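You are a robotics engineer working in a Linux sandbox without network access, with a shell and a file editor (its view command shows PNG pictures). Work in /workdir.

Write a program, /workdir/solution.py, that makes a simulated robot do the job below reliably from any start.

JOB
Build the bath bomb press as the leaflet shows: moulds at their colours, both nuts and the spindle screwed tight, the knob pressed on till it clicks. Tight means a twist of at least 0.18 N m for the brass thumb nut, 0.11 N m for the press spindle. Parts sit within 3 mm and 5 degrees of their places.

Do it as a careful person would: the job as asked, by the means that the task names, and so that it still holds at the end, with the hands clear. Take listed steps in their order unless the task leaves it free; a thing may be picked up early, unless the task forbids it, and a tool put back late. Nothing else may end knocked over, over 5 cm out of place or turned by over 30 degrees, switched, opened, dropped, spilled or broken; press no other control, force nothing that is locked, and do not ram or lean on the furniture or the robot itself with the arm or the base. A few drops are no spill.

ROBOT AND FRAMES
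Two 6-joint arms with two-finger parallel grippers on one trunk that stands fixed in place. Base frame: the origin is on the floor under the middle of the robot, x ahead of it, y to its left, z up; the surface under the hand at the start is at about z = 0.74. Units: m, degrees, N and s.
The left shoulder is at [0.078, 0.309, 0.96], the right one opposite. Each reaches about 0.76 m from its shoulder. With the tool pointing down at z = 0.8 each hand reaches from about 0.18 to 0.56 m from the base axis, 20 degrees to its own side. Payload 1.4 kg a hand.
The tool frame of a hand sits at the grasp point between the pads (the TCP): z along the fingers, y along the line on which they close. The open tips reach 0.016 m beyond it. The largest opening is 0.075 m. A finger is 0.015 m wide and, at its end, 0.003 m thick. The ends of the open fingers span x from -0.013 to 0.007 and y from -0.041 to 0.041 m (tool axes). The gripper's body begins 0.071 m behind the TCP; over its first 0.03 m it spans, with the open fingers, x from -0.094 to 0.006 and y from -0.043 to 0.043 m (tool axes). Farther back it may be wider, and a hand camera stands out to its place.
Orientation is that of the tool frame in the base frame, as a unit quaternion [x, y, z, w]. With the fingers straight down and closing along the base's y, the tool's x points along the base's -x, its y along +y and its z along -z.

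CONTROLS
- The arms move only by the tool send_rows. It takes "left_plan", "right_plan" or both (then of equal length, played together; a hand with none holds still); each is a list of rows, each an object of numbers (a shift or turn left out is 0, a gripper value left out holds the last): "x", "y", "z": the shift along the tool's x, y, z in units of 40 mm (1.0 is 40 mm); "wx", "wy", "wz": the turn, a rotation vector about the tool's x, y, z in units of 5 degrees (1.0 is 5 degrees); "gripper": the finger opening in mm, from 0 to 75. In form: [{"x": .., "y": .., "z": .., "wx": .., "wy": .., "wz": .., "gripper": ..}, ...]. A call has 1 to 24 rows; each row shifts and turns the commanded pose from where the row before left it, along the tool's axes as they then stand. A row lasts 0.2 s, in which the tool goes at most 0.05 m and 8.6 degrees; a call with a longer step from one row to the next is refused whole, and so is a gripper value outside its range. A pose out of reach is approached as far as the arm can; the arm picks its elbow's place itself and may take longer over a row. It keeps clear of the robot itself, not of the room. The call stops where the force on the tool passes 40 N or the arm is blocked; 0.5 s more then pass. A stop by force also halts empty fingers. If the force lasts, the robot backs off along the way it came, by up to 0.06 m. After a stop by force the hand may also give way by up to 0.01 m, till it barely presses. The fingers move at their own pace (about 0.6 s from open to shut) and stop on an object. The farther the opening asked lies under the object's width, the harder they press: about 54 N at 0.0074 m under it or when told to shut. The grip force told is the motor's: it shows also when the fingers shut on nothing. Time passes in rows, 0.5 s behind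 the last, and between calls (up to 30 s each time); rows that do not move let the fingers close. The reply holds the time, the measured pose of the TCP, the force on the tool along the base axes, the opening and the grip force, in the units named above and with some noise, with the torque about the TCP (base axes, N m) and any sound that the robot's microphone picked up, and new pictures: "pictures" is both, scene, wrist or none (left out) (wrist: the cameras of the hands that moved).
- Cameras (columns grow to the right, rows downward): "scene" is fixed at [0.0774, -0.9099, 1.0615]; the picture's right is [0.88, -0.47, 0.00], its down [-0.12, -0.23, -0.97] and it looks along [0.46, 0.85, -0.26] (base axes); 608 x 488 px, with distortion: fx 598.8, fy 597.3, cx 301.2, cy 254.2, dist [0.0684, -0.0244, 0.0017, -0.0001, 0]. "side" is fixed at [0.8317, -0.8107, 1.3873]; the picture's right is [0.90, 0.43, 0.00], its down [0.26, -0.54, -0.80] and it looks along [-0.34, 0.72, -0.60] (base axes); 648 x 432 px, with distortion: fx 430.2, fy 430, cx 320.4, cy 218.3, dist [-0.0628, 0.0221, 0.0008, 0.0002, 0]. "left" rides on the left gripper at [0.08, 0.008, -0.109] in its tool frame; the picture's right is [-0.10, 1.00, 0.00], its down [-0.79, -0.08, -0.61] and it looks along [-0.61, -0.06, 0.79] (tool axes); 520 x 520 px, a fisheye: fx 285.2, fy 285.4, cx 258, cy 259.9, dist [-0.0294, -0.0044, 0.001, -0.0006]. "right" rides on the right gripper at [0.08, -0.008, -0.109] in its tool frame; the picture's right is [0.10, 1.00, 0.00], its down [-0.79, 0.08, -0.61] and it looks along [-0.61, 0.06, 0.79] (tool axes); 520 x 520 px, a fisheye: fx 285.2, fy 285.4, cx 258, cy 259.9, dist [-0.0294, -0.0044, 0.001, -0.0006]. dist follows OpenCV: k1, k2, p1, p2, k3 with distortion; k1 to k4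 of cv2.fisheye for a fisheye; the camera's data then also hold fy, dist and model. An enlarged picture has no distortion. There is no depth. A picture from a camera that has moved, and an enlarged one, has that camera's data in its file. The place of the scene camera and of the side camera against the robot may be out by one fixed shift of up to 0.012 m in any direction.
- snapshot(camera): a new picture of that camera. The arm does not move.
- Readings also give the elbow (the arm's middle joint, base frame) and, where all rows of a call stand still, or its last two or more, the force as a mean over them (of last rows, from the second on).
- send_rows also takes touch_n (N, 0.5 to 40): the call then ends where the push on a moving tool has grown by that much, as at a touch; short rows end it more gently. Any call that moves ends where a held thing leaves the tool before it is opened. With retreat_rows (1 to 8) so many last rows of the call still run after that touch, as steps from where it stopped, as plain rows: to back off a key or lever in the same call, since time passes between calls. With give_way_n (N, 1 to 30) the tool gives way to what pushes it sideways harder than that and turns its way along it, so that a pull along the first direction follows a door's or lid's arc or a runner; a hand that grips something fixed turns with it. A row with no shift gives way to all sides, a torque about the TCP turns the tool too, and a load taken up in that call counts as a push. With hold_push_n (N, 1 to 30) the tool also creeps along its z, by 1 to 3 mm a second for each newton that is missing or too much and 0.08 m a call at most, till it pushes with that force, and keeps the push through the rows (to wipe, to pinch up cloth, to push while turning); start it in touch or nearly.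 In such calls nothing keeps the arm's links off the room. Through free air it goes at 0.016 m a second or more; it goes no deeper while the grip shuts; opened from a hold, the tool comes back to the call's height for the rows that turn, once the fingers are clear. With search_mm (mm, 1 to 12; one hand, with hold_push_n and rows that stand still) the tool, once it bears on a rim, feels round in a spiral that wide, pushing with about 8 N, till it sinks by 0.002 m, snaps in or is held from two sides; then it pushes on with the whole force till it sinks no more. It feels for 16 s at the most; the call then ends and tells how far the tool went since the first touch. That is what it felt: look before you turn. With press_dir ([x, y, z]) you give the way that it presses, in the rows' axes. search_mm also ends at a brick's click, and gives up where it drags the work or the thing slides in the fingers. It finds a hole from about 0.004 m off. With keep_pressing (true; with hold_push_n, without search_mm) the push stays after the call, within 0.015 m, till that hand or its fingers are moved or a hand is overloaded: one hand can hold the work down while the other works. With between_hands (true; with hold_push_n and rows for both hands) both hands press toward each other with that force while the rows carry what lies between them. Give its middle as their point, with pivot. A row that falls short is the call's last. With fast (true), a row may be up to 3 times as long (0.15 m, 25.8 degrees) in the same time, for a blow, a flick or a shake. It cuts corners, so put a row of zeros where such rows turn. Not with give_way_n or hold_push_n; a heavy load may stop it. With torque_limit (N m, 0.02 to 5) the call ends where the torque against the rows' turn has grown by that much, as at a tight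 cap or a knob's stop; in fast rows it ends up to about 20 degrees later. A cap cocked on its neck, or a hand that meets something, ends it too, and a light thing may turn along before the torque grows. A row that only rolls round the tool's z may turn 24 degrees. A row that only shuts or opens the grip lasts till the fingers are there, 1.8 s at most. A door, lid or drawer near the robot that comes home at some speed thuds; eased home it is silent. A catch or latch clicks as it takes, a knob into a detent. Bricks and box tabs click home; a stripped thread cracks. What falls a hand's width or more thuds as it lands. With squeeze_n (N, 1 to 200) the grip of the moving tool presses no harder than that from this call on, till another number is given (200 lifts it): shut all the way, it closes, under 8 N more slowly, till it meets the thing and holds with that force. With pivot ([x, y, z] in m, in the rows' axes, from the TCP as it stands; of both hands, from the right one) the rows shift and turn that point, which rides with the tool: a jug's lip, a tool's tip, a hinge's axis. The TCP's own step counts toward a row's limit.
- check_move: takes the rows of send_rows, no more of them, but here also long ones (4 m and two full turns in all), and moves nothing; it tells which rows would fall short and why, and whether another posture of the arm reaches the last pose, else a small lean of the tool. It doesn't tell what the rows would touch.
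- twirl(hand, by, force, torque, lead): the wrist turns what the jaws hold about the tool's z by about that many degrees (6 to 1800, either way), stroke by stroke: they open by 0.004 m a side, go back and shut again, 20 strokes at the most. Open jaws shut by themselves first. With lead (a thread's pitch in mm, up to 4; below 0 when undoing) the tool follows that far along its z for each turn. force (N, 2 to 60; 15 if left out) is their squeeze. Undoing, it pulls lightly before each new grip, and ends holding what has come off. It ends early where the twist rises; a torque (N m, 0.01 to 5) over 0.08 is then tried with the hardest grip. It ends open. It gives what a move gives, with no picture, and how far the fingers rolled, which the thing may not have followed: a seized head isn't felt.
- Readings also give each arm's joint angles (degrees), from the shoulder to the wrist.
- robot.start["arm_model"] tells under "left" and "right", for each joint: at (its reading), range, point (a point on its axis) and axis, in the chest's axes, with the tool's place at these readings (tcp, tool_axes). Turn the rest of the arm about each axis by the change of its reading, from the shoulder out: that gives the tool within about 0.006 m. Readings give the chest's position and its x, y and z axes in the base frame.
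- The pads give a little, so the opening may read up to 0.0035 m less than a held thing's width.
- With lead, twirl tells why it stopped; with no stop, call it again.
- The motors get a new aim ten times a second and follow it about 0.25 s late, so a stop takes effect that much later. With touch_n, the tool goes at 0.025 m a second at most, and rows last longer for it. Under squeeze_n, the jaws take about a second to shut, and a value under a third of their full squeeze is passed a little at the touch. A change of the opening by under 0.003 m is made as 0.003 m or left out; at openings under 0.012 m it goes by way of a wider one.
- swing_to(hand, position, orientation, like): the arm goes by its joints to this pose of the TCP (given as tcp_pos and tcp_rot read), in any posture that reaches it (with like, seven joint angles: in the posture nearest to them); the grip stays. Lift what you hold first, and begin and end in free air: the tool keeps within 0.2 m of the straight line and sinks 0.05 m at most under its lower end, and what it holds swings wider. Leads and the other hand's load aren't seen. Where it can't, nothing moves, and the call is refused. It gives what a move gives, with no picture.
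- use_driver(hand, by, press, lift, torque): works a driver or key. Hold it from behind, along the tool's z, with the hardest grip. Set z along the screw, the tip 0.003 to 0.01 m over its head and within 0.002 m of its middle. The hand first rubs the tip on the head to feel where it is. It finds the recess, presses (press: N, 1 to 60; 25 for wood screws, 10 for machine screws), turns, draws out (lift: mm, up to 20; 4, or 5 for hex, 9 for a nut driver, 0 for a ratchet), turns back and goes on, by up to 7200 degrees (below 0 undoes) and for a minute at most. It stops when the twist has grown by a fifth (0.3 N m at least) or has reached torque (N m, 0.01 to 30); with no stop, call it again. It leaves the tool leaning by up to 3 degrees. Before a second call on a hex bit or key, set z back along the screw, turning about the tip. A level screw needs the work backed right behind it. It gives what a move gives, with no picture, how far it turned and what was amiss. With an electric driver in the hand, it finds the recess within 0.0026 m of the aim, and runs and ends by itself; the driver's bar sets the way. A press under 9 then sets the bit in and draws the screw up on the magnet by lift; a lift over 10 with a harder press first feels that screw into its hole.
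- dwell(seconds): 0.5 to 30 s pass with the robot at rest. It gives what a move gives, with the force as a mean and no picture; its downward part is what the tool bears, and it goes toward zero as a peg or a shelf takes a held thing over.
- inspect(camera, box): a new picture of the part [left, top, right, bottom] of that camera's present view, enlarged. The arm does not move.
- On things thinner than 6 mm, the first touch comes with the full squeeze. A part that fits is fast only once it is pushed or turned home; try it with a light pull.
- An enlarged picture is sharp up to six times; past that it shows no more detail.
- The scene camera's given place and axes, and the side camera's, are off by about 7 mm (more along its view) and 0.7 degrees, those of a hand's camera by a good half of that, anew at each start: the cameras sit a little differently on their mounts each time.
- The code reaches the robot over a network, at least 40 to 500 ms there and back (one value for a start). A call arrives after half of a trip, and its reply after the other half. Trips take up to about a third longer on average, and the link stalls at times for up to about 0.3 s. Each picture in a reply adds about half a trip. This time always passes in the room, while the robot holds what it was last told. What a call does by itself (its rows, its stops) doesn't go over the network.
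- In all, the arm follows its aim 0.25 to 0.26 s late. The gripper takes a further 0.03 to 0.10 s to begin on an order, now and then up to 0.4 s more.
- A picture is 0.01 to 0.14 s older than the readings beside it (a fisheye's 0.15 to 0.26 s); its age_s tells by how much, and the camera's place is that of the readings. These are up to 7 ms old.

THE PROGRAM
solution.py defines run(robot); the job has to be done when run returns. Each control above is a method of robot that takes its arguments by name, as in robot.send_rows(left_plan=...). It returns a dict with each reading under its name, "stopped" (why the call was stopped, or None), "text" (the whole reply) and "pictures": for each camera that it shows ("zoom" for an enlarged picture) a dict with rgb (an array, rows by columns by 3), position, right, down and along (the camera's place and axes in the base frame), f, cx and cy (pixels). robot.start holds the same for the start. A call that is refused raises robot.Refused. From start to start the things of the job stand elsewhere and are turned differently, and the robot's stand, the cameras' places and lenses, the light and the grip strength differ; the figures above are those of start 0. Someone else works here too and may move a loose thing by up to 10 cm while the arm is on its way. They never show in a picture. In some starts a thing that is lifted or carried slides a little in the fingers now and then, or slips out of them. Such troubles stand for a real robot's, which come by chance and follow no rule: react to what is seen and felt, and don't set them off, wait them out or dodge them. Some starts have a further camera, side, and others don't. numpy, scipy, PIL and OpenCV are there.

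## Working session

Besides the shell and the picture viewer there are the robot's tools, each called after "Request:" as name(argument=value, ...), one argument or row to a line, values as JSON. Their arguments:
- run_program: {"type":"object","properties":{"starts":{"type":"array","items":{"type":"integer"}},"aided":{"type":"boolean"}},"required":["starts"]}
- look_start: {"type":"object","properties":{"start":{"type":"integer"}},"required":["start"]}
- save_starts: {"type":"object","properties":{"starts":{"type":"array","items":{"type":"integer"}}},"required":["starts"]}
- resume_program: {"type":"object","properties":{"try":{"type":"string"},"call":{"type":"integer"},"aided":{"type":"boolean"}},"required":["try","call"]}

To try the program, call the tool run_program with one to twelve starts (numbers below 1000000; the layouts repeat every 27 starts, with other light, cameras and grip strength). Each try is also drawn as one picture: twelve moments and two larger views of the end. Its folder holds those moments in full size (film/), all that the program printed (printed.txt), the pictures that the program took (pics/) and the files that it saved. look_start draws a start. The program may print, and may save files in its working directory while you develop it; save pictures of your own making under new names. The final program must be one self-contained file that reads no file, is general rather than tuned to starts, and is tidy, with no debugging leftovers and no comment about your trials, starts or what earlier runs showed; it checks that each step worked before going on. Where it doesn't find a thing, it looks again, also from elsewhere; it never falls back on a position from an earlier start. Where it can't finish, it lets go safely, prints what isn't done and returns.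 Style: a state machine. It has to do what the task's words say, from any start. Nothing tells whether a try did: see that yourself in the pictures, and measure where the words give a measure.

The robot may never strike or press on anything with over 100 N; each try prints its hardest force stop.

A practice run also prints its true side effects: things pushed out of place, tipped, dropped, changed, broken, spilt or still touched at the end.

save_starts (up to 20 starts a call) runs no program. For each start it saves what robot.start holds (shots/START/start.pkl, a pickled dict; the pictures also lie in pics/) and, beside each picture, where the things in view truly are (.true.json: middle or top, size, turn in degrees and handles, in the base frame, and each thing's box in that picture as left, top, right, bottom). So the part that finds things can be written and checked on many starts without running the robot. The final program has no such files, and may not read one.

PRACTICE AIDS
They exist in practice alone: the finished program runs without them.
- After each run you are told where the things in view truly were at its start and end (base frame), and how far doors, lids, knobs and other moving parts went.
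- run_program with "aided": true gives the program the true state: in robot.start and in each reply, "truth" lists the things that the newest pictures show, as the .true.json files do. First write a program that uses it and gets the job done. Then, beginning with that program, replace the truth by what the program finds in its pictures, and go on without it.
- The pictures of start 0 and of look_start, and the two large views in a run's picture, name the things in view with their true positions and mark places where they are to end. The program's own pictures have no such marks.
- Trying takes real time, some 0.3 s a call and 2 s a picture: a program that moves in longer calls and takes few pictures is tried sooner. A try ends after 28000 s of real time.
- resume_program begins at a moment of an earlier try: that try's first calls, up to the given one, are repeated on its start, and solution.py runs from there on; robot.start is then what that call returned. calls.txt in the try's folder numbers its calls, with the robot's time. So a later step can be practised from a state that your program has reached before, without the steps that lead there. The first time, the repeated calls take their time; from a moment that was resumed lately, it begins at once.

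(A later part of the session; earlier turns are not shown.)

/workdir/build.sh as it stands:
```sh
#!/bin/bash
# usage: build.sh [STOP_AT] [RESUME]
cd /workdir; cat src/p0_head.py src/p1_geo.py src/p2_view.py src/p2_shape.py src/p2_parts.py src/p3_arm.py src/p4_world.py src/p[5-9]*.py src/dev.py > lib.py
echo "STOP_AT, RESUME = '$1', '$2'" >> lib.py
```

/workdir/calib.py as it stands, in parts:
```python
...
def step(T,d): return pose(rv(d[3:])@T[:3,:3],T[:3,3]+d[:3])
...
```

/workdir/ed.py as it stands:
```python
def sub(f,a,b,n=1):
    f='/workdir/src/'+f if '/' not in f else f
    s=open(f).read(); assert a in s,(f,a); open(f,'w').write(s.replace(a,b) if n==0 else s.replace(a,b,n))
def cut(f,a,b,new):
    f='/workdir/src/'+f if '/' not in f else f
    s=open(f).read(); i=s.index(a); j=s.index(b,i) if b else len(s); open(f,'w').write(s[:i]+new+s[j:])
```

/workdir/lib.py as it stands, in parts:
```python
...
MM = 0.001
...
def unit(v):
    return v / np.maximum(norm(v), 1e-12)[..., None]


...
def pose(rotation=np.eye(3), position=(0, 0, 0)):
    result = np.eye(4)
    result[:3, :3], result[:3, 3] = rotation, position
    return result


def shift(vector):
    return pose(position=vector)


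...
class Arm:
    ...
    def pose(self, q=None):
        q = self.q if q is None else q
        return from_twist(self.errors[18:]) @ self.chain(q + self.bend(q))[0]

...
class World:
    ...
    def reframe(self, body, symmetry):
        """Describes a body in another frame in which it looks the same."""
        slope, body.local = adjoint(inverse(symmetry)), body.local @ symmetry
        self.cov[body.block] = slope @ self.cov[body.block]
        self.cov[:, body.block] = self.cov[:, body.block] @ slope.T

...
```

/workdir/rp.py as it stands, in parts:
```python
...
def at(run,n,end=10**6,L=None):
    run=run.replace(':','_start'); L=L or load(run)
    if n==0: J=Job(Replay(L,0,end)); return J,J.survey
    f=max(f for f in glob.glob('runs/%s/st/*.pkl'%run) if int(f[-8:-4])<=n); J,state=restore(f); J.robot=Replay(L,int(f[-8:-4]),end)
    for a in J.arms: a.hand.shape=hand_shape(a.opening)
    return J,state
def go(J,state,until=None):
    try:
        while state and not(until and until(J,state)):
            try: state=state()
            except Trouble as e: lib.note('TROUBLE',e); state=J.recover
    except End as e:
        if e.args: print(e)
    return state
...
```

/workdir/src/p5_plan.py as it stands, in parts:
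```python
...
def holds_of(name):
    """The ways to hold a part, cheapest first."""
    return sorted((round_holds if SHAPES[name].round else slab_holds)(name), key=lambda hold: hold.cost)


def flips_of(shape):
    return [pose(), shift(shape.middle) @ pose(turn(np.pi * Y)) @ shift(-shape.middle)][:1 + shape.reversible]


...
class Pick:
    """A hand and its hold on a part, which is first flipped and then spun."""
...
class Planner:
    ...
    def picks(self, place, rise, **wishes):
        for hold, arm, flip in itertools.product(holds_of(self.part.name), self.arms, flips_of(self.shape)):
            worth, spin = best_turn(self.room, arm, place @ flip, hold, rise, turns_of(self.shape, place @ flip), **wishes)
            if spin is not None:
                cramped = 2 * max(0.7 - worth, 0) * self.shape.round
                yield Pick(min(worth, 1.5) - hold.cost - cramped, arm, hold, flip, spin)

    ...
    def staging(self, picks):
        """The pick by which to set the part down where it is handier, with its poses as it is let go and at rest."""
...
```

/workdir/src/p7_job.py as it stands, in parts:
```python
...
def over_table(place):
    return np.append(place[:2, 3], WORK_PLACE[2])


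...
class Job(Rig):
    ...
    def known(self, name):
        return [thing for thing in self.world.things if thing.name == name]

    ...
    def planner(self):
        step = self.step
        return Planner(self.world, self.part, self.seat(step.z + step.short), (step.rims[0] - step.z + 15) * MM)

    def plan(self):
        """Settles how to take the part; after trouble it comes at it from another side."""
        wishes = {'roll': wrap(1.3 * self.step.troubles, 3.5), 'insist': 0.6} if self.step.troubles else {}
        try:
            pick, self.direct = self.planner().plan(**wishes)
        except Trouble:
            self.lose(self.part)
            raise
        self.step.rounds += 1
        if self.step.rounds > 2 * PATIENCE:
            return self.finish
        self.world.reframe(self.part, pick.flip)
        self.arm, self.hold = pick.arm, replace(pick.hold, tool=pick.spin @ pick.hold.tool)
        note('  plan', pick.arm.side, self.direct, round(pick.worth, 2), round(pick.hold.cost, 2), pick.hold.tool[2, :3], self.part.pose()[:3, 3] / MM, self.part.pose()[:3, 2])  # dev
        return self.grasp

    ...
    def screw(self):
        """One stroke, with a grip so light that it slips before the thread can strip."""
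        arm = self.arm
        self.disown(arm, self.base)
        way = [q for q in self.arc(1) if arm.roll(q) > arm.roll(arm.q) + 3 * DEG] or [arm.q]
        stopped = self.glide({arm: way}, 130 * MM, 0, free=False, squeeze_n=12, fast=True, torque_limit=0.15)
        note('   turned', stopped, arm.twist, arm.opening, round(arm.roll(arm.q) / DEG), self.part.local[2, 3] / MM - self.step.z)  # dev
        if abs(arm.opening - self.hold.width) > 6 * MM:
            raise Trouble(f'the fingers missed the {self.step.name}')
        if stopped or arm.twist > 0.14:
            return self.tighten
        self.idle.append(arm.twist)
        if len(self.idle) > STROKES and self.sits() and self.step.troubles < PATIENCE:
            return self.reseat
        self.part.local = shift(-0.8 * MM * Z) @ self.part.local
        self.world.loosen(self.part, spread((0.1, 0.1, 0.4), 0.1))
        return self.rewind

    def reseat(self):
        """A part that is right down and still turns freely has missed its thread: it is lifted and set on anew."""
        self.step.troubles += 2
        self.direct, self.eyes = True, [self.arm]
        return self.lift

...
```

```bash
cd /workdir && cat src/p4_world.py
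```

```text
# ---------------------------------------------------------------- what is known

ARM_DOUBT = np.concatenate([np.array([0.7, 0.7, 0.7, 3.5, 3.5, 3.5, 0, 0.03, 0.1, 0.3, 1.0, 0]) * DEG,
                            np.array([0.05, 0.05, 0.07, 0.12, 0.12, 0.12]) * DEG, spread(30, 0.6)])
DRIFT = slice(12, 18)
SIGHT = 0.38


class Body:
    """A thing or a camera: its pose on its parent, which is an arm, another body or the room."""

    def __init__(self, name, shape, parent, local):
        self.name, self.shape, self.parent, self.local = name, shape, parent, local
        self.fit, self.confirmed = None, False

    def seen(self):
        return self.fit is not None and self.fit.merit() > self.shape.sure

    def pose(self):
        return self.parent.pose() @ self.local if self.parent else self.local

    def jacobian(self, size):
        result = self.parent.jacobian(size) if self.parent else np.zeros((6, size))
        result[:, self.block] += adjoint(self.pose())
        return result

    def nudge(self, step):
        self.local = self.local @ from_twist(step)

    def deck(self, tiles):
        """The tiles that lie over this body, at the height of its deck."""
        tiles = tiles * (1, 1, 0) + (self.pose()[2, 3] + self.shape.deck * MM) * Z
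        return tiles[self.shape.gap(carry(inverse(self.pose()), tiles)) < 30 * MM]

    def scatter(self, doubt):
        return scatter(self.local, doubt, np.array([0, 0, 8 * MM]) if isinstance(self.parent, Arm) else None)


def scatter(place, doubt, pivot=None):
    """The covariance of a pose that is in doubt along its parent's axes and about a pivot."""
    root = adjoint(inverse(place) @ shift(place[:3, 3] if pivot is None else pivot)) * doubt
    return root @ root.T


@dataclass
class Fit:
    """A thing's pose before a camera, how firmly the picture fixes it, and the share of edges found."""
    placed: np.ndarray
    firmness: np.ndarray
    pull: np.ndarray
    share: float
    colour: float
    pixels: np.ndarray
    surprise: float

    def merit(self, colourless=0.8):
        """How well the picture bears the pose out; a fit with no colour to it keeps that share."""
        return self.share * min(1, colourless + self.colour) - 0.005 * self.surprise


class World:
    """The filter over both arms, their cameras and all things."""

    def __init__(self, start):
        self.members, self.things, self.refuted, self.cov = [], [], [], np.zeros((0, 0))
        self.arms = [Arm(start, side) for side in ('left', 'right')]
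        for arm in self.arms:
            picture = start['pictures'][arm.side]
            axes = Rotation.from_matrix(np.transpose([picture[key] for key in ('right', 'down', 'along')])).as_matrix()
            self.enrol(arm, ARM_DOUBT)
            arm.camera = self.enrol(Body('camera', None, arm, inverse(arm.reading) @ pose(axes, picture['position'])),
                                    spread((3, 3, 5), 0.3))
            arm.hand = self.enrol(Body('hand', hand_shape(arm.opening), arm, pose()), np.zeros(6))
            middle = pose(aimed(0), arm.points[0] + MID_REACH)
            arm.q = arm.joints_for(middle, arm.q)[0]
            self.learn(arm.hand, None, middle, np.diag(spread(2.5, 90) ** -2))
            arm.read(start)

    def enrol(self, member, doubt):
        member.block = slice(len(self.cov), len(self.cov) + len(doubt))
        self.cov = np.pad(self.cov, (0, len(doubt)))
        self.members.append(member)
        self.doubt(member, doubt)
        return member

    def doubt(self, member, more):
        self.cov[member.block, member.block] += np.diag(np.square(more))

    def add(self, name, place, cov):
        body = self.enrol(Body(name, SHAPES[name], None, place), np.zeros(6))
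        self.cov[body.block, body.block] = cov
        self.things.append(body)
        return body

    def forget(self, body):
        self.things.remove(body)
        self.members.remove(body)
        kept = np.concatenate([np.arange(len(self.cov))[member.block] for member in self.members])
        self.cov, start = self.cov[np.ix_(kept, kept)], 0
        for member in self.members:
            member.block = slice(start, start + member.block.stop - member.block.start)
            start = member.block.stop

    def loosen(self, body, doubt):
        self.cov[body.block, body.block] += body.scatter(doubt)

    def reframe(self, body, symmetry):
        """Describes a body in another frame in which it looks the same."""
        slope, body.local = adjoint(inverse(symmetry)), body.local @ symmetry
        self.cov[body.block] = slope @ self.cov[body.block]
        self.cov[:, body.block] = self.cov[:, body.block] @ slope.T

    def hand_over(self, body, parent):
        """Gives a body another parent and keeps all that is known of its pose."""
        body.local, slope = self.relation(body, parent)
        body.parent = parent
        self.cov[body.block] = slope @ self.cov
        self.cov[:, body.block] = self.cov @ slope.T

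    def relation(self, body, frame):
        """A body's pose in a frame, and how it changes with the filter's state."""
        place, slope = body.pose(), body.jacobian(len(self.cov))
        if frame is None:
            return place, adjoint(inverse(place)) @ slope
        return inverse(frame.pose()) @ place, adjoint(inverse(place)) @ (slope - frame.jacobian(len(self.cov)))

    def learn(self, body, frame, measured, firmness, pull=np.zeros(6)):
        """The iterated Kalman update for a measured pose of body in frame."""
        total = np.zeros(len(self.cov))
        for _ in range(5):
            placed, slope = self.relation(body, frame)
            link = self.cov @ slope.T
            gain = link @ np.linalg.inv(np.eye(6) + firmness @ slope @ link)
            step = gain @ (firmness @ (slope @ total - to_twist(inverse(measured) @ placed)) + pull) - total
            total += step
            for member in self.members:
                member.nudge(step[member.block])
            if abs(step).max() < 2e-3:
                break
        self.cov -= gain @ firmness @ link.T
        self.cov = (self.cov + self.cov.T) / 2

    def drift(self, arm):
        """Lets the part of an arm's error that depends on its posture fade as the arm moves."""
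        kept = np.exp(-norm(arm.q - arm.seen_from) / (30 * DEG) - 0.02)
        block = np.arange(len(self.cov))[arm.block][DRIFT]
        arm.errors[DRIFT] *= kept
        arm.seen_from = arm.q
        self.cov[block] *= kept
        self.cov[:, block] *= kept
        self.cov[block, block] += (1 - kept ** 2) * ARM_DOUBT[DRIFT] ** 2

    def absorb(self, view, arm, watched):
        """Fits the fingers and every thing in view to a picture; each thing keeps its fit.

        watched tells by how much some things may have shifted since they were last seen.
        """
        self.drift(arm)
        for each in self.arms:
            each.hand.shape = hand_shape(each.opening, each is not arm)
        view.arm, view.q = arm, arm.q
        view.screens = [(inverse(arm.camera.pose()) @ each.hand.pose(), each.hand.shape) for each in self.arms]
        if not arm.held:
            self.match(view, arm.hand)
            view.screens[self.arms.index(arm)] = inverse(arm.camera.local), arm.hand.shape
        eye = arm.camera.pose()[:3, 3]
        for thing in sorted(self.things, key=lambda t: (norm(t.pose()[:3, 3] - eye) + 0.1) / len(t.shape.edges) ** 0.5):
            self.match(view, thing, watched.get(thing))

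    def match(self, view, body, slack=None):
        camera, bare = view.arm.camera, body is view.arm.hand
        placed, slope = self.relation(body, camera)
        body.fit = None
        if norm(placed[:3, 3]) > SIGHT + body.shape.radius:
            return
        cov = slope @ self.cov @ slope.T
        screens = [] if bare else view.screens + self.screens(camera.pose(), body)
        body.fit = fit_shape(view, body.shape, placed, cov, screens, bare)
        for times, surer in ((1, 0), (3, 0.12)) if slack is not None else ():
            more = body.scatter(times * slack) + body.shape.slide
            other = fit_shape(view, body.shape, placed, cov + more, screens)
            if other and other.merit() > max(body.shape.sure + surer, body.fit.merit() + 0.08 if body.fit else 0):
                note('  shifted', body.name, to_twist(inverse(placed) @ other.placed) / spread(1, 1), body.fit and round(body.fit.merit(), 2), round(other.merit(), 2))  # dev
                self.cov[body.block, body.block] += more
                body.fit = other
            if body.fit is None or body.seen():
                break
        if body.seen():
            self.learn(body, camera, body.fit.placed, body.fit.firmness, body.fit.pull)
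            body.confirmed |= body.fit.merit() > body.shape.sure + 0.15 and norm(placed[:3, 3]) < 0.2

    def screens(self, camera, but=None):
        return [(inverse(camera) @ thing.pose(), thing.shape) for thing in self.things if thing is not but]

    def locate(self, body, view):
        """Tries rough guesses round a strayed body's last place; takes it back among the things if one fits."""
        last, doubt, best = body.local, spread((20, 40, 0.1), (0.05, 0.05, 5)), (0.55, None)
        guesses = np.vstack([grid((0, -0.08, 0.08), (0, -0.11, 0.11), np.arange(-30, 31, 15) * DEG),
                             grid([0], [0], np.arange(45, 136, 15) * DEG)])
        for x, y, yaw in sorted(guesses, key=lambda guess: norm(guess * (1, 1, 0.25))):
            for flip in (0, np.pi):
                body.local = shift((x, y, 0)) @ last @ yawed(yaw + flip)
                placed, slope = self.relation(body, view.arm.camera)
                fit = fit_shape(view, body.shape, placed, slope @ self.cov @ slope.T + body.scatter(doubt),
                                view.screens + self.screens(view.arm.camera.pose()))
                if fit and len(fit.pixels) > 100 and fit.merit(0.2) > best[0]:
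                    best = fit.merit(0.2), body.local
            if best[1] is not None:
                body.local = best[1]
                self.loosen(body, doubt)
                self.things.append(body)
                return self.match(view, body)
        body.local = last

    def find(self, names, views, guesses=(), upset=False):
        """Searches the pictures for things, first at the guesses, and adds those found.

        With upset it also looks for things that are knocked over or lie on other things.
        """
        wanted, claims = list(names), []

        def accept(merit, name, place, cov, guessed):
            if name in wanted and (guessed or not self.taken(SHAPES[name], place)):
                note('  found', name, round(merit, 2), place[:3, 3] / MM, place[:3, 2])  # dev
                self.add(name, place, cov)
                wanted.remove(name)

        for name in dict.fromkeys(names):
            for view in views:
                view.eye = view.arm.pose(view.q) @ view.arm.camera.local
                self.explain(view)
                view.clutter *= upset
            leads = self.leads(name, names.count(name), views, upset) if upset or not guesses else ()
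            for index, place in enumerate(itertools.chain(guesses, leads)):
                guessed = index < len(guesses)
                if guessed or not self.taken(SHAPES[name], place):
                    merit, place, cov = self.claim(name, place, views, upset)
                    claims.append((merit, name, place, cov, guessed))
                    if merit > max(SHAPES[name].sure + 0.2, 0.78 * upset):
                        accept(*claims.pop())
                if name not in wanted:
                    break
        for claim in sorted(claims, key=FIRST, reverse=True):
            shape = SHAPES[claim[1]]
            if claim[0] > (min(shape.sure + 0.1, 0.67) if upset else shape.sure + (0.02 if shape.mass else -0.08)):
                accept(*claim)
        note('  unsure', *['%s %.2f %s' % (c[1], c[0], (c[2][:3, 3] / MM).round()) for c in sorted(claims, key=FIRST, reverse=True) if c[1] in wanted][:3])  # dev

    def leads(self, name, count, views, upset):
        """Places worth a closer fit."""
        shape, tiles = SHAPES[name], grid(np.arange(0.22, 0.77, 0.06), np.arange(-0.75, 0.52, 0.06), [TABLE])
        if upset:
            tiles = np.vstack([tiles, *(thing.deck(tiles) for thing in self.things if thing.shape.deck is not None)])
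        rests, leads = resting_poses(name, upset), []
        for view in views:
            near = norm(tiles - view.eye[:3, 3]) < 0.49 if view.focus is None else norm((tiles - view.focus)[:, :2]) < 0.16
            leads += self.sweep(view, shape, rests, tiles[near], count + (12 if upset else 2))
        yield from distinct(leads, 20)

    def sweep(self, view, shape, rests, tiles, count):
        """The likeliest places of a shape on some tiles by one picture, with their rates."""
        leads, screens = [], view.screens + self.screens(view.eye)
        steps = grid(*[np.arange(-28, 29, 4) * MM] * 2, [0])
        tint, camera = view.chart(2)[8 + shape.colours[0]], inverse(view.eye)
        for tile, rest in itertools.product(tiles, rests):
            placed = camera @ shift(tile) @ rest
            moves = np.hstack([steps @ rest[:3, :3], 0 * steps])
            pixels = view.project(carry(placed, shape.spots[::5] + moves[::2, None, :3]))
            if (view.sample(tint, pixels)[..., 0] * view.inside(pixels)).mean(1).max() < 0.25:
                continue
            edges, spots, colours = visible(view, shape, placed, screens)
            if len(edges) >= 0.22 * len(shape.edges) and len(spots) >= 4:
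                rates = view.rate(placed, moves, edges[::1 + len(edges) // 90], spots, colours, 2, view.free)
                leads += [(rates[i], shift(tile + steps[i]) @ rest) for i in peaks(steps, rates, 10 * MM, 2, 0.8)]
        vacant = (lead for lead in sorted(leads, key=lambda lead: -lead[0]) if not self.taken(shape, lead[1]))
        leads = list(itertools.islice(vacant, 12 * count))
        return [(max(rate for rate, other in leads if other is place), place) for place in distinct(leads, count)]

    def explain(self, view):
        """Gives a picture two maps: free is blank along the known things' edges, clutter marks strong edges off those things."""
        view.free, view.clutter = np.ones(view.rgb.shape[:2], 'uint8'), (view.chart(1)[:8].max(0) > 0.6).astype('uint8')
        for thing in self.things:
            placed = inverse(view.eye) @ thing.pose()
            edges = visible(view, thing.shape, placed, view.screens + self.screens(view.eye, thing))[0][:, None]
            ends = view.project(carry(placed, edges[..., :3] + edges[..., 3:] * [[-5 * MM], [5 * MM]]))
            cv2.polylines(view.free, list(ends.round().astype('int32')), False, 0, 4)
            if len(edges):
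                cv2.fillConvexPoly(view.clutter, view.hull(ends.reshape(-1, 2)), 0)

    def claim(self, name, guess, views, upset):
        """The merit, pose and covariance of a thing near a guess; a part may also lean on something."""
        shape = SHAPES[name]
        merit, place, cov = self.evidence(shape, guess, spread(3, (0.5, 0.5, 5 * (upset or not shape.round))), views)
        if shape.mass and 0.3 < merit < 0.78:
            leaning = self.evidence(shape, guess, spread((4, 4, 5), 8 if shape.round else 4), views)
            if leaning[0] > merit + 0.04 and carry(leaning[1], shape.cloud)[:, 2].min() > TABLE - 5 * MM:
                merit, place, cov = leaning
        strikes = sum(other == name and alike(place, old) for other, old in self.refuted)
        return merit - 0.08 * strikes, place, cov

    def evidence(self, shape, guess, doubt, views):
        """How well all pictures bear out a shape near a guess with edges of its own, and its pose and covariance by them."""
        prior = np.linalg.inv(scatter(guess, doubt + 1e-4, carry(guess, shape.middle)) + shape.slide)
        place, cov, unsure = guess, np.linalg.inv(prior), spread(1.5, 0.5) ** 2
        for _ in range(2):
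            fits = [(view, fit_shape(view, shape, inverse(view.eye) @ place, cov, view.screens + self.screens(view.eye)))
                    for view in views]
            fits = [(view, fit) for view, fit in fits if fit]
            weights = np.array([len(fit.pixels) / norm(fit.placed[:3, 3]) ** 3 for _, fit in fits])
            merit = weights @ [fit.merit(0.3) for _, fit in fits] / (weights.sum() + 1e-9)
            clutter = weights @ [view.clutter_round(fit.pixels) for view, fit in fits] / (weights.sum() + 1e-9)
            shown = min(1, sum(view.sample(view.free, fit.pixels).sum() for view, fit in fits) / 110) ** 0.5
            if merit * shown < 0.3:
                break
            firmness, pull = prior.copy(), prior @ to_twist(inverse(place) @ guess)
            for view, fit in fits:
                soften = np.linalg.inv(np.eye(6) + fit.firmness * unsure) * (fit.merit(0.3) > 0.8 * merit)
                firmness += soften @ fit.firmness
                pull += soften @ (fit.firmness @ to_twist(inverse(place) @ view.eye @ fit.placed) + fit.pull)
            place, cov = place @ from_twist(np.linalg.solve(firmness, pull)), np.linalg.inv(firmness) + np.diag(unsure)
        return merit * shown - clutter, place, cov

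    def taken(self, shape, place):
        """Whether a part at this place would stand well inside another one."""
        core = carry(place, (shape.cloud + shape.middle) / 2)
        return shape.mass and any(other.shape.gap(carry(inverse(other.pose()), core)).min() < -2 * MM
                                  for other in self.things
                                  if norm(carry(other.pose(), other.shape.middle) - core[0]) < shape.radius + other.shape.radius)


def alike(place, other):
    return norm(place[:3, 3] - other[:3, 3]) < 8 * MM and place[:3, 2] @ other[:3, 2] > 0.95


def distinct(leads, count):
    """The places of the best leads that differ."""
    if not leads:
        return []
    rates = np.array([rate for rate, _ in leads])
    places = np.array([np.append(place[:3, 3], 15 * MM * place[:3, 2]) for _, place in leads])
    return [leads[i][1] for i in peaks(places, rates, 6 * MM, count, 0.4)]


def visible(view, shape, placed, screens, bare=False):
    """The edge points, spots and spots' colours of a shape that the camera should see."""
    eye = inverse(placed)[:3, 3]
    edges = shape.outline(eye)
    points = np.vstack([edges[:, :3], shape.spots])
    ahead = carry(placed, points)
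    shown = view.inside(view.project(ahead)) & (ahead[:, 2] > 0.02)
    if shown.any() and not bare:
        shown &= ~shape.hides(points, eye, -0.2 * MM)
        sight = carry(placed, shape.middle)
        for where, other in screens:
            middle = carry(where, other.middle)
            along = np.clip(middle @ sight / (sight @ sight), 0, 1)
            if norm(middle - along * sight) < other.radius + along * shape.radius + 5 * MM:
                local = inverse(where)
                shown[shown] = ~other.hides(carry(local, ahead[shown]), local[:3, 3], 0.8 * MM)
    return edges[shown[:len(edges)]], shape.spots[shown[len(edges):]], shape.colours[shown[len(edges):]]


def fit_shape(view, shape, placed, cov, screens, bare=False):
    """The best fit of a shape near a pose that is known to cov; None if too little of it shows."""
    cov = cov + np.diag(spread(0.1, 0.02) ** 2)
    seen = visible(view, shape, placed, screens, bare)
    if len(seen[0]) < 20:
        return None
    fits = []
    for move in likely_moves(view, placed, cov, *seen):
        start = placed @ from_twist(move)
        if norm(move[:3]) > 3 * MM:
            seen = visible(view, shape, start, screens, bare)
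        if len(seen[0]) >= 20:
            fits.append(refine(view, start, placed, cov, *seen))
    return max(fits, key=Fit.merit, default=None)


def likely_moves(view, placed, cov, edges, spots, colours):
    """A beam search, coarse to fine, along the ways in which the outline is most in doubt."""
    edges = edges[::1 + len(edges) // 130]
    root = np.linalg.cholesky(cov)
    _, pixels, ways = np.linalg.svd(view.trace(placed, edges)[2] @ root / np.sqrt(len(edges)), full_matrices=False)
    if pixels[0] < 0.8:
        return np.zeros((1, 6))
    step = 1.0
    while np.prod(2 * (3 * pixels // step) + 1) > 8000:
        step *= 2
    beam, reach = np.zeros((1, 6)), 3 * pixels // step
    while step >= 1:
        tries = (beam[:, None] + grid(*(np.arange(-n, n + 1) for n in reach)) * step / (pixels + 1e-9)).reshape(-1, 6)
        rates = view.rate(placed, tries @ ways @ root.T, edges, spots, colours, max(step / 2, 1)) * np.exp(-0.01 * norm(tries) ** 2)
        beam = tries[peaks(tries * pixels, rates, max(1.5 * step, 2.5), 8 if step > 1 else 3, 0.85)]
        step /= 2
        reach = 1 * (2 * pixels > step)
    return beam @ ways @ root.T


def peaks(places, rates, apart, count, floor):
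    """Indices of the highest rates that lie apart and reach a share of the best."""
    chosen, free = [], rates >= floor * rates.max()
    while free.any() and len(chosen) < count:
        chosen.append(np.where(free, rates, -1).argmax())
        free &= norm(places - places[chosen[-1]]) > apart
    return chosen


def refine(view, placed, expected, cov, edges, spots, colours):
    """Draws an outline onto the picture's edges."""
    prior = np.linalg.inv(cov)
    for reach in (3, 2, 1.5):
        pixels, normals, slope = view.trace(placed, edges)
        offsets, strength = view.nearest_edges(pixels, normals, reach)
        trust = np.minimum(strength / 0.5, 1) * (strength > 0.12) / (0.7 ** 2 + (0.4 * MM * norm(slope[:, :3])) ** 2)
        strayed, step = to_twist(inverse(expected) @ placed), np.zeros(6)
        for _ in range(4):
            weighted = slope.T * trust / (1 + ((offsets - slope @ step) / (0.35 * reach)) ** 2)
            step = np.linalg.solve(prior + weighted @ slope, weighted @ offsets - prior @ strayed)
        placed, offsets = placed @ from_twist(step), offsets - slope @ step
    soften = np.linalg.inv(np.eye(6) + weighted @ slope * spread(0.12, 0.05) ** 2)
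    shades = np.round(view.project(carry(placed, spots))).astype(int).clip(0, view.size - 1)
    return Fit(placed, soften @ weighted @ slope, soften @ weighted @ offsets,
               share=np.mean((strength > 0.15) * np.exp(-(offsets / 1.1) ** 4)),
               colour=coloured(view.chart(1)[8 + colours, shades[:, 1], shades[:, 0]], colours),
               pixels=pixels, surprise=(strayed + step) @ prior @ (strayed + step))
```

```bash
cd /workdir && cat src/p6_rig.py; grep -n "bar" runs/029_start109/notes.txt | head -30; cat rp.py
```

```text
# ---------------------------------------------------------------- moving and looking

# How far things may shift unseen: in the fingers, on the table, and as they are let go.
SLIP = spread((2, 0.3, 3), (1, 5, 1))
NUDGE = spread((4, 4, 0.3), (0.3, 0.3, 2))
SETTLE = spread((3, 3, 2), 3)


class Rig:
    """The robot, and what it has learnt of itself and of the things."""

    def __init__(self, robot):
        self.robot, self.world = robot, World(robot.start)
        self.left, self.right = self.arms = self.world.arms
        self.watched, self.heard = {}, ''

    def other(self, arm):
        return self.right if arm is self.left else self.left

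    def nearest(self, point):
        return min(self.arms, key=lambda arm: norm(point - arm.points[0]))

    def call(self, control, **arguments):
        try:
            reply = getattr(self.robot, control)(**arguments)
        except self.robot.Refused as refusal:
            raise Trouble(str(refusal)) from refusal
        self.heard += str(reply.get('heard') or '')
        for arm in self.arms:
            if arm.side + '_tcp_pos' in reply:
                arm.read(reply)
        return reply

    def send(self, plans, **options):
        """Sends rows for one or both arms; gives why they were stopped, if they were."""
        for first in range(0, max(map(len, plans.values())), 24):
            rows = {arm.side + '_plan': plan[first:first + 24] for arm, plan in plans.items()}
            reply = self.call('send_rows', **rows, **options)
            stopped = reply['stopped'] or next((key for key in reply if 'out of reach' in key), None)
            if stopped:
                note('  stopped:', stopped)  # dev
                for arm in plans:
                    arm.relax()
                return stopped
        return None

    def glide(self, ways, pace, opening=None, free=True, **options):
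        """Takes arms through joint angles, starting and ending gently, at up to pace metres a row.

        Where an arm ends in free air, its next move is reckoned from where it has got to.
        Gives whether a torque limit ended the move.
        """
        length = max(arm.spaced([arm.goal, *way], np.zeros(1))[1] for arm, way in ways.items())
        ramp = min(1 + pace / (12 * MM), 2 if options.get('fast') else 5)
        for count in itertools.count(1):
            speeds = np.minimum(np.minimum(np.arange(count) + 1, count - np.arange(count)) / ramp, 1)
            if speeds.sum() * pace >= length:
                break
        shares, first = speeds.cumsum() / speeds.sum(), [] if opening is None else [{'gripper': opening / MM}]
        settling = [{}] * (1 if options.get('fast') else min(1 + int(length / (50 * MM)), 5))
        plans = {arm: first + arm.rows(arm.spaced([arm.goal, *way], shares)[0]) + settling for arm, way in ways.items()}
        stopped = self.send(plans, **options)
        if any(arm.held and arm.empty() for arm in ways):
            raise Trouble('a part has slipped out of the fingers')
        if stopped and not ('torque_limit' in options and 'torque' in stopped):
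            raise Trouble(stopped)
        for arm in ways if free else ():
            if arm.strain() > 0:
                self.go_slack(arm)
                arm.relax()
                raise Trouble(f'the {arm.side} hand is held up')
            arm.goal = arm.q
        return bool(stopped)

    def ease_off(self, arm):
        """Takes the command back to where the arm is, so that it no longer pushes."""
        self.glide({arm: [arm.q]}, 8 * MM, free=False)

    def go_slack(self, arm):
        """Also takes back what the command had in hand to bear a load."""
        arm.goal = arm.aim
        self.ease_off(arm)

    def joints(self, arm, tool, near):
        q = arm.solve(tool, near)
        q = arm.solve(tool) if q is None else q
        if q is None:
            raise Trouble('a pose is out of reach')
        return q

    def travel(self, arm, tool, opening=None):
        """Takes a hand to a pose, over whatever is in the way."""
        way = route(Room(self.world, arm), arm, self.joints(arm, tool, arm.q), max(arm.opening, opening or 0))
        self.glide({arm: way}, 42 * MM, opening)

    def line(self, arm, tool):
        """The joints that take the tool straight to a pose."""
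        start, way = arm.pose(arm.goal), [arm.goal]
        move = to_twist(inverse(start) @ tool)
        for share in np.linspace(0, 1, 2 + int(norm(move[:3]) / (10 * MM)))[1:]:
            way.append(self.joints(arm, start @ from_twist(share * move), way[-1]))
        return way[1:]

    def slide(self, arm, tool, pace=10 * MM, free=True):
        """Goes straight to a pose. A small correction in free air is made short, as the soft joints swing past."""
        move = to_twist(inverse(arm.pose()) @ tool)
        if free and norm(move[:3]) < 9 * MM:
            tool = arm.pose() @ from_twist(0.75 * move)
        self.glide({arm: self.line(arm, tool)}, pace, free=free)

    def rise(self, arm, height):
        way = [arm.q]
        for step in np.linspace(0, height, 2 + int(height / (10 * MM)))[1:]:
            way.append(raised(arm, way[-1], arm.pose()[2, 3] + step))
        self.glide({arm: way}, 12 * MM)

    def grip(self, arms, opening):
        self.send({arm: [{'gripper': opening / MM}] for arm in arms}, squeeze_n=200)

    def look(self, arm):
        view = View(self.call('snapshot', camera=arm.side)['pictures'][arm.side])
        self.world.absorb(view, arm, self.watched | {each.held: SLIP for each in self.arms if each.held})
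        shown(self, view)  # dev
        return view

    def take(self, arm, part, width):
        """Shuts the fingers on a part, which they centre and square up."""
        self.grip([arm], 0)
        note('  took', part.name, round(arm.opening / MM, 1))  # dev
        if abs(arm.opening - width) > 6.5 * MM or arm.empty():
            raise Trouble(f'the fingers missed the {part.name}')
        arm.held = part
        self.world.hand_over(part, arm)
        flat = width < 20 * MM
        axes = np.array([Z] if part.shape.round else [X, Y] if flat else [Y])
        points = part.shape.middle + 15 * MM * np.vstack([axes, -axes])
        self.world.loosen(part, spread((0.5, 3, 0.5), (30 if flat else 3, 1, 0 if part.shape.round else 3)))
        for _ in range(2):
            across = np.tile(part.local[1, :3], (len(points), 1))
            slope = np.hstack([across, np.cross(points, across)]) / (0.2 * MM)
            self.world.learn(part, arm, part.local, slope.T @ slope, -slope.T @ carry(part.local, points)[:, 1] / (0.2 * MM))

    def disown(self, arm, onto):
        """Takes the part in the fingers to be borne by something else from now on."""
        if arm.held:
            self.world.hand_over(arm.held, onto)
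            self.world.loosen(arm.held, spread((1, 1, 2), (1.5, 1.5, 0.5)))
            arm.held = None

    def let_go(self, arm, onto):
        """Opens the fingers and draws them off the part."""
        self.disown(arm, onto)
        self.grip([arm], min(arm.opening + 12 * MM, 75 * MM))
        arm.goal = arm.q
        self.glide({arm: [drawn_in(arm, backed(arm.pose(), distance * MM), arm.q) for distance in (10, 20, 32)]}, 14 * MM)
30:  18   33   found bar 0.79 [ 690.96 -164.64  755.19] [0.99 0.   0.13]
390: 254  683     look l yupp:0.82 pupp:0.47 plate:0.33 bar:0.40 black:0.55
639: 419  978 == plan bar right
641: 419  978 == grasp bar right
645: 423 1002     look r bar:0.84 blue :0.66
647: 425 1004   shifted bar [-0.32  2.36  0.15  0.07  0.03  0.04] 0.83 0.96
648: 425 1004     look r bar:0.96
650: 427 1006     look r bar:0.91
652: 429 1009     look r bar:0.82
654: 431 1011     look r bar:0.77
656: 432 1014   took bar 15.1
657: 434 1015   shifted bar [-2.01 -0.55  0.08 -0.36 -0.02  2.77] 0.75 0.98
658: 434 1015     look r bar:0.98
660: 434 1015 == set_down bar right
663: 437 1040     look r bar:0.94
665: 443 1048     look r bar:0.96
666: 443 1048 == choose bar right
668: 443 1048 == plan bar right
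670: 443 1048 == grasp bar right
672: 445 1054   shifted bar [ 0.06  2.52 -1.08  0.24  0.11 -0.22] 0.87 0.96
674: 445 1054     look r bar:0.96 blue :0.61
676: 447 1057     look r bar:0.94
678: 449 1060     look r bar:0.90
680: 450 1062   took bar 29.9
681: 452 1064     look r bar:0.85
683: 452 1064 == bring bar right
685: 454 1070     look r base:0.95 bar:0.83
688: 456 1074 == enter bar right
692: 459 1078     look r base:0.92 bar:0.84
695: 462 1082     look r base:0.97 bar:0.81
import lib
from lib import *
from tools import *
class End(Exception): pass
class Replay:
    class Refused(Exception): pass
    def __init__(s,L,n,end): s.L=L; s.n=n; s.end=end; s.start=L[0][2]
    def __getattr__(s,name):
        def f(**k):
            if s.n>=s.end: raise End
            s.n+=1; m,kk,r=s.L[s.n]
            if m!=name or k.get('camera')!=kk.get('camera'): raise End('diverged at %d: %s %s'%(s.n,name,m))
            return r
        return f
def at(run,n,end=10**6,L=None):
    run=run.replace(':','_start'); L=L or load(run)
    if n==0: J=Job(Replay(L,0,end)); return J,J.survey
    f=max(f for f in glob.glob('runs/%s/st/*.pkl'%run) if int(f[-8:-4])<=n); J,state=restore(f); J.robot=Replay(L,int(f[-8:-4]),end)
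    for a in J.arms: a.hand.shape=hand_shape(a.opening)
    return J,state
def go(J,state,until=None):
    try:
        while state and not(until and until(J,state)):
            try: state=state()
            except Trouble as e: lib.note('TROUBLE',e); state=J.recover
    except End as e:
        if e.args: print(e)
    return state
def looks(run,a,b,pick=lambda J,v:True):
    """re-absorbs each logged picture from the checkpoints; yields job, view"""
    run=run.replace(':','_start'); L=load(run); got=[]; keep=lib.shown,lib.note; lib.note=lambda *a:None
    cps=sorted(int(f[-8:-4]) for f in glob.glob('runs/%s/st/*.pkl'%run))
    for c,d in zip(cps,cps[1:]):
        if a<=c<b and c:
            J,state=at(run,c,d,L)
            def sh(rig,v):
                v.eye=v.arm.camera.pose(); v.n=J.robot.n; v.things=[(t.name,t.pose(),t.fit,t is v.arm.held) for t in J.world.things]; v.charts={}; v.side=v.arm.side; got.append(v)
            lib.shown=sh; go(J,state)
    lib.shown,lib.note=keep; return got
```

```bash
cd /workdir && cp -r src bak/src_v7 && cat > e1.py <<'E'
from ed import *
sub('p7_job.py','''    def plan(self):
        """Settles how to take the part; after trouble it comes at it from another side."""
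''','''    def face_up(self):
        """A slab's faces look alike: its top is the upper one or, if it has tipped on edge, the one away from its tray."""
        place = self.part.pose()
        up = Z + 0.5 * sum(unit(over_table(place) - over_table(tray.pose())) for tray in self.known(self.step.tray))
        self.world.reframe(self.part, max(flips_of(self.part.shape), key=lambda flip: (place @ flip)[:3, 2] @ up))

    def plan(self):
        """Settles how to take the part; after trouble it comes at it from another side."""
        if not (self.step.rounds or self.part.shape.round):
            self.face_up()
''')
sub('p5_plan.py','''        for hold, arm, flip in itertools.product(holds_of(self.part.name), self.arms, flips_of(self.shape)):
''','''        flips = flips_of(self.shape) if self.shape.round else [pose()]
        for hold, arm, flip in itertools.product(holds_of(self.part.name), self.arms, flips):
''')
sub('p7_job.py','''        self.part.local = shift(-0.8 * MM * Z) @ self.part.local
''','''        sinking = np.clip(self.part.local[2, 3] - (self.step.z - 1) * MM, 0, 0.8 * MM)
        self.part.local = shift(-sinking * Z) @ self.part.local
''')
sub('p7_job.py','''        self.step.troubles += 2
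        self.direct''','''        self.step.troubles += 3
        self.direct''')
E
./py e1.py && ./build.sh && cat > t68.py <<'E'
from rp import *
import sys,time
for a in sys.argv[1:]:
    run,n=a.rsplit(':',1); J,state=at(run,int(n)); 
    state=go(J,state,lambda J,s:s.__name__=="plan"); t0=time.time()
    print(J.part.pose().round(3)); J.plan(); print(J.part.pose().round(3), J.direct, J.arm.side, J.hold)
    P=J.planner()
    if not J.direct:
        _,place,rest=P.staging([Pick(0,J.arm,J.hold)]); print(place.round(3),rest.round(3), (place@J.hold.tool).round(2), (J.part.pose()@J.hold.tool).round(2),sep='\n')
    print(time.time()-t0)
E
./py t68.py 029:109:419; grep -n "== plan bar" runs/028_start82/notes.txt runs/028_start83/notes.txt; sed -n 639,670p runs/029_start109/notes.txt
```

```text
   ticked [ 0.06 -0.14 63.13]
   sits [ 392.88 -177.41  -97.44] [ 387.59 -177.35  -98.76] 86.7
   plan right False -1.7 1.93 [ 0.07 -0.91  0.42] [ 691.11 -164.44  755.2 ] [1.   0.   0.05]
[[ 0.05 -0.01  1.    0.69]
 [ 0.    1.    0.01 -0.16]
 [-1.    0.    0.05  0.76]
 [ 0.    0.    0.    1.  ]]
[[ 0.05 -0.01  1.    0.69]
 [ 0.    1.    0.01 -0.16]
 [-1.    0.    0.05  0.76]
 [ 0.    0.    0.    1.  ]] False right Hold(tool=array([[ 0.16,  0.42,  0.89, -0.02],
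       [-0.98,  0.  ,  0.17, -0.  ],
       [ 0.07, -0.91,  0.42,  0.  ],
       [ 0.  ,  0.  ,  0.  ,  1.  ]]), width=np.float64(0.014), cost=1.93, square=False, spare=np.float64(0.016604964682882892))
[[-0.    0.   -1.    0.39]
 [-0.   -1.   -0.   -0.46]
 [-1.    0.    0.    0.76]
 [ 0.    0.    0.    1.  ]]
[[-0.    0.   -1.    0.39]
 [-0.   -1.   -0.   -0.46]
 [-1.    0.    0.    0.76]
 [ 0.    0.    0.    1.  ]]
[[-0.07  0.91 -0.42  0.39]
 [ 0.98  0.   -0.17 -0.46]
 [-0.16 -0.42 -0.89  0.78]
 [ 0.    0.    0.    1.  ]]
[[ 0.09 -0.88  0.46  0.69]
 [-0.98 -0.    0.18 -0.17]
 [-0.15 -0.47 -0.87  0.78]
 [ 0.    0.    0.    1.  ]]
2.9761812686920166
runs/028_start82/notes.txt:603: 395  759 == plan bar right
runs/028_start82/notes.txt:636: 421  824 == plan bar right
runs/028_start83/notes.txt:613: 392  733 == plan bar right
runs/028_start83/notes.txt:642: 415  792 == plan bar right
 419  978 == plan bar right
 419  978   plan right False -1.56 1.77 [ 0.07 -0.91 -0.42] [ 705.09 -164.38  755.94] [-1.   -0.   -0.05]
 419  978 == grasp bar right
 419  978   route left 0.97 0.0
 420  992   route right 0.886 0.0
 423 1002   shifted blue tray [ 3.57 10.75  0.22 -0.02  0.01  0.08] 0.49 0.66
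 423 1002     look r bar:0.84 blue :0.66
 423 1002   at grasp [  0.62   1.09 -49.04  -0.23  -0.1   -0.28]
 425 1004   shifted bar [-0.32  2.36  0.15  0.07  0.03  0.04] 0.83 0.96
 425 1004     look r bar:0.96
 425 1004   at grasp [ -2.02   3.5  -30.97  -0.34  -0.11   0.07]
 427 1006     look r bar:0.91
 427 1006   at grasp [ -0.57  -4.49 -24.96   0.29  -0.09   0.14]
 429 1009     look r bar:0.82
 429 1009   at grasp [  0.1    2.08 -30.99  -0.53   0.03  -0.28]
 431 1011     look r bar:0.77
 431 1011   at grasp [ 0.15  1.38  1.01 -0.88  0.05  0.07]
 432 1014   took bar 15.1
 434 1015   shifted bar [-2.01 -0.55  0.08 -0.36 -0.02  2.77] 0.75 0.98
 434 1015     look r bar:0.98
 434 1015   in hand [  0.75  -6.04   4.1  -25.31  -2.63  -4.61]
 434 1015 == set_down bar right
 434 1015   stage [ 465.11 -120.    751.28] [0.75 0.   0.66] [0. 0. 1.]
 434 1015   route right 0.97 0.0
 437 1040     look r bar:0.94
 440 1046   set down [-2.86 -2.1   2.57 -0.89  0.85  0.72]
 443 1048     look r bar:0.96
 443 1048 == choose bar right
 443 1048   sits [ 172.57 -123.67 -113.11] [ 161.4  -123.44 -113.74] 0.8
 443 1048 == plan bar right
 443 1048   plan right True 1.26 0.08 [ 0.  0. -1.] [ 466.64 -116.07  740.57] [-0.01  0.    1.  ]
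 443 1048 == grasp bar right
```

```bash
cd /workdir && (time ./py fake.py q 28) 2>&1 | tail -12; cat fake.py | head -80
```

```text
The press is built.
28 cpu 59 robot 726s looks 206 tlo:l5 ylo:l5 plo:l5 sle:l25 sle:l20 sle:l45 (400,20|0>0) sle:l0 tup:l0 yup:l0 pup:l0 tub:r20 tub:r25 pla:r20 (400,-119|0>0) pla:r0 bar:r115 (385,-339|49>0) bar:r0 nut:r0 nut:r0 (400,0|0>0) nut:l0 spi:r35 kno:r0

real	0m59.036s
user	0m58.931s
sys	0m0.088s
import lib
from lib import *
from tools import *
import sys,time
class Fake:
    class Refused(Exception): pass
    def __init__(s,J): s.J=J; s.rows=0; s.calls=0; s.looks=0; s.C={a:a.chain(a.aim)[0] for a in J.arms}; s.q={a:a.aim for a in J.arms}; s.g={a:a.opening for a in J.arms}
    def reply(s):
        r={'stopped':None,'text':'','heard':'snap'}
        for a in s.J.arms:
            r[a.side+'_tcp_pos']=s.C[a][:3,3]; r[a.side+'_tcp_rot']=Rotation.from_matrix(s.C[a][:3,:3]).as_quat(); j=np.zeros(7); j[JOINTS]=np.degrees(s.q[a]); r[a.side+'_joint angles']=j; r[a.side+'_grip_width']=s.g[a]
            r[a.side+'_ft_torque']=[0,0,0.5]; r[a.side+'_contact_force']=[0,0,0]
        return r
    def send_rows(s,**k):
        s.calls+=1; s.rows+=max(len(k.get(a.side+'_plan',[])) for a in s.J.arms); m=3 if k.get('fast') else 1
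        for a in s.J.arms:
            for row in k.get(a.side+'_plan',[]):
                t=np.array([row.get(x,0) for x in('x','y','z','wx','wy','wz')])*spread(40,5)
                assert norm(t[:3])<0.05*m and norm(t[3:])<8.6*DEG*m,t
                s.C[a]=s.C[a]@from_twist(t); s.q[a]=a.joints_for(s.C[a],s.q[a],-0.2)[0]
                if 'gripper' in row: s.g[a]=row['gripper']*MM or (0.012 if s.J.step.name=='base' else s.J.hold.width)
        return s.reply()
def look(J,arm,*a):
    J.robot.looks+=1
    for t in J.world.things: t.fit=Fit(None,None,None,0.9,0.9,np.zeros((100,2)),0)
Job.look=look
_w=Job.watch
def watch(J):
    if J.robot.state=='release': J.part.local=inverse(J.base.pose())@J.seat()
    return _w(J)
Job.watch=watch
def make(st):
    class R: start=load('009_start'+st)[0][2]
    J=Job(R); J.world=W=undump(pickle.load(open('/tmp/W%s.pkl'%st,'rb'))); J.left,J.right=J.arms=W.arms; J.arm=J.right; J.base=J.known('base')[0]
    for a in J.arms: a.hand.shape=hand_shape(a.opening); a.relax()
    for t in J.known('spindle'):
        if t.local[1,3]>0: W.forget(t)
    if not J.known('spindle'): W.add('spindle',{'27':shift((.591,-.509,.74)),'28':shift((.583,-.612,.74)),'32':shift((.579,-.552,.74)),'43':shift((.475,-.528,.74)),'46':shift((.66,-.53,.74))@yawed(2.5)@stances('spindle')[2][0]}.get(st,J.guesses('spindle')[0]),np.eye(6)*1e-6)
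    if len(J.known('tube'))<2: W.add('tube',shift((.554,-.372,.753))@pose(turn(78*DEG*Y)),np.eye(6)*1e-6)
    J.robot=Fake(J); return J
def short(n): return n[:1]+n[-11:-9] if ' m' in n else n[:3]
def play(J,until=lambda J:False,verbose=False):
    out=[]; state=J.choose
    def nt(*a):
        if a[0]=='  route' and a[3]<-4: out.append('r%.0f'%a[3])
        if a[0]=='  stage': out.append('(%d,%d|%.0f>%.0f)'%(a[1][0],a[1][1],np.degrees(np.arccos(a[2][2].clip(-1,1))),np.degrees(np.arccos(a[3][2].clip(-1,1)))))
        if verbose: print(*a)
    lib.note=nt
    while state and not until(J):
        J.robot.state=state.__name__; nt('==',state.__name__,J.step and J.step.name)
        if state.__name__=='grasp': out.append('%s:%s%.0f'%(short(J.part.name),J.arm.side[0],np.degrees(np.arccos(-J.hold.tool[2,2].clip(-1,1)))))
        if state.__name__=='finish' and J.step: out.append('GAVE UP'); break
        try: state=state()
        except Trouble as e: out.append('TROUBLE(%s)'%e); state=J.recover
    return out
if __name__=='__main__':
    for st in sys.argv[2:]:
        J=make(st); t0=time.time(); out=play(J,verbose=sys.argv[1]=='v')
        print(st,'cpu %.0f robot %.0fs looks %d'%(time.time()-t0,J.robot.rows*0.2+J.robot.calls*0.8,J.robot.looks),*out,flush=True)
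```

```bash
cd /workdir && for d in runs/009_* runs/028_* runs/029_*; do echo $d $(stat -c '%y' $d/solution.py | cut -c12-19) $(stat -c '%y' $(ls $d/pics/* | head -1) | cut -c12-19) $(stat -c '%y' $d/calls.txt | cut -c12-19) $(tail -1 $d/printed.txt | cut -c1-100); done; ./build.sh; cp lib.py solution.py; tail -1 solution.py; df -h /workdir | tail -1; du -sh runs
```

```text
runs/009_start27 11:14:20 00:00:00 00:00:00
runs/009_start28 11:14:55 00:00:00 00:00:00
runs/009_start29 11:14:19 00:00:00 00:00:00
runs/009_start32 11:13:47 00:00:00 00:00:00
runs/009_start33 11:13:47 00:00:00 00:00:00
runs/009_start36 11:14:56 00:00:00 00:00:00
runs/009_start41 11:13:47 00:00:00 00:00:00
runs/009_start43 11:13:46 00:00:00 00:00:00
runs/009_start46 11:14:21 00:00:00 00:00:00
runs/009_start49 11:14:55 00:00:00 00:00:00
runs/009_start51 11:14:18 00:00:00 00:00:00
runs/009_start52 11:14:55 00:00:00 00:00:00
runs/028_start100 21:39:38 00:00:00 00:00:00 4051 s real, 1830 s; 77 yellow lower mould: the yellow lower mould is not where it was; 332 plate: a
runs/028_start82 21:39:41 00:00:00 00:00:00 3233 s real, 1336 s; 610 spindle: the spindle is not where it was; 629 spindle: the fingers missed t
runs/028_start83 21:39:41 00:00:00 00:00:00 3545 s real, 1437 s; 455 nut: a part has slipped out of the fingers
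runs/028_start95 21:39:40 00:00:00 00:00:00 3653 s real, 1455 s; 309 plate: a pose is out of reach; 369 plate: the plate sticks
runs/029_start109 23:06:53 00:00:00 00:00:00 5751 s real, 2417 s; 681 spindle: the spindle is not where it was; 763 spindle: the spindle does not
runs/029_start117 23:06:51 00:00:00 00:00:00 3781 s real, 1970 s; 314 tube: the right hand is held up; 323 tube: the right hand is held up; 334 t
runs/029_start127 23:06:53 00:00:00 00:00:00 3028 s real, 1384 s; 623 spindle: the right hand is held up
runs/029_start132 23:06:53 00:00:00 00:00:00 2985 s real, 1395 s;
STOP_AT, RESUME = '', ''
/dev/vda        252G   12G   70G  15% /
9.3G	runs
```

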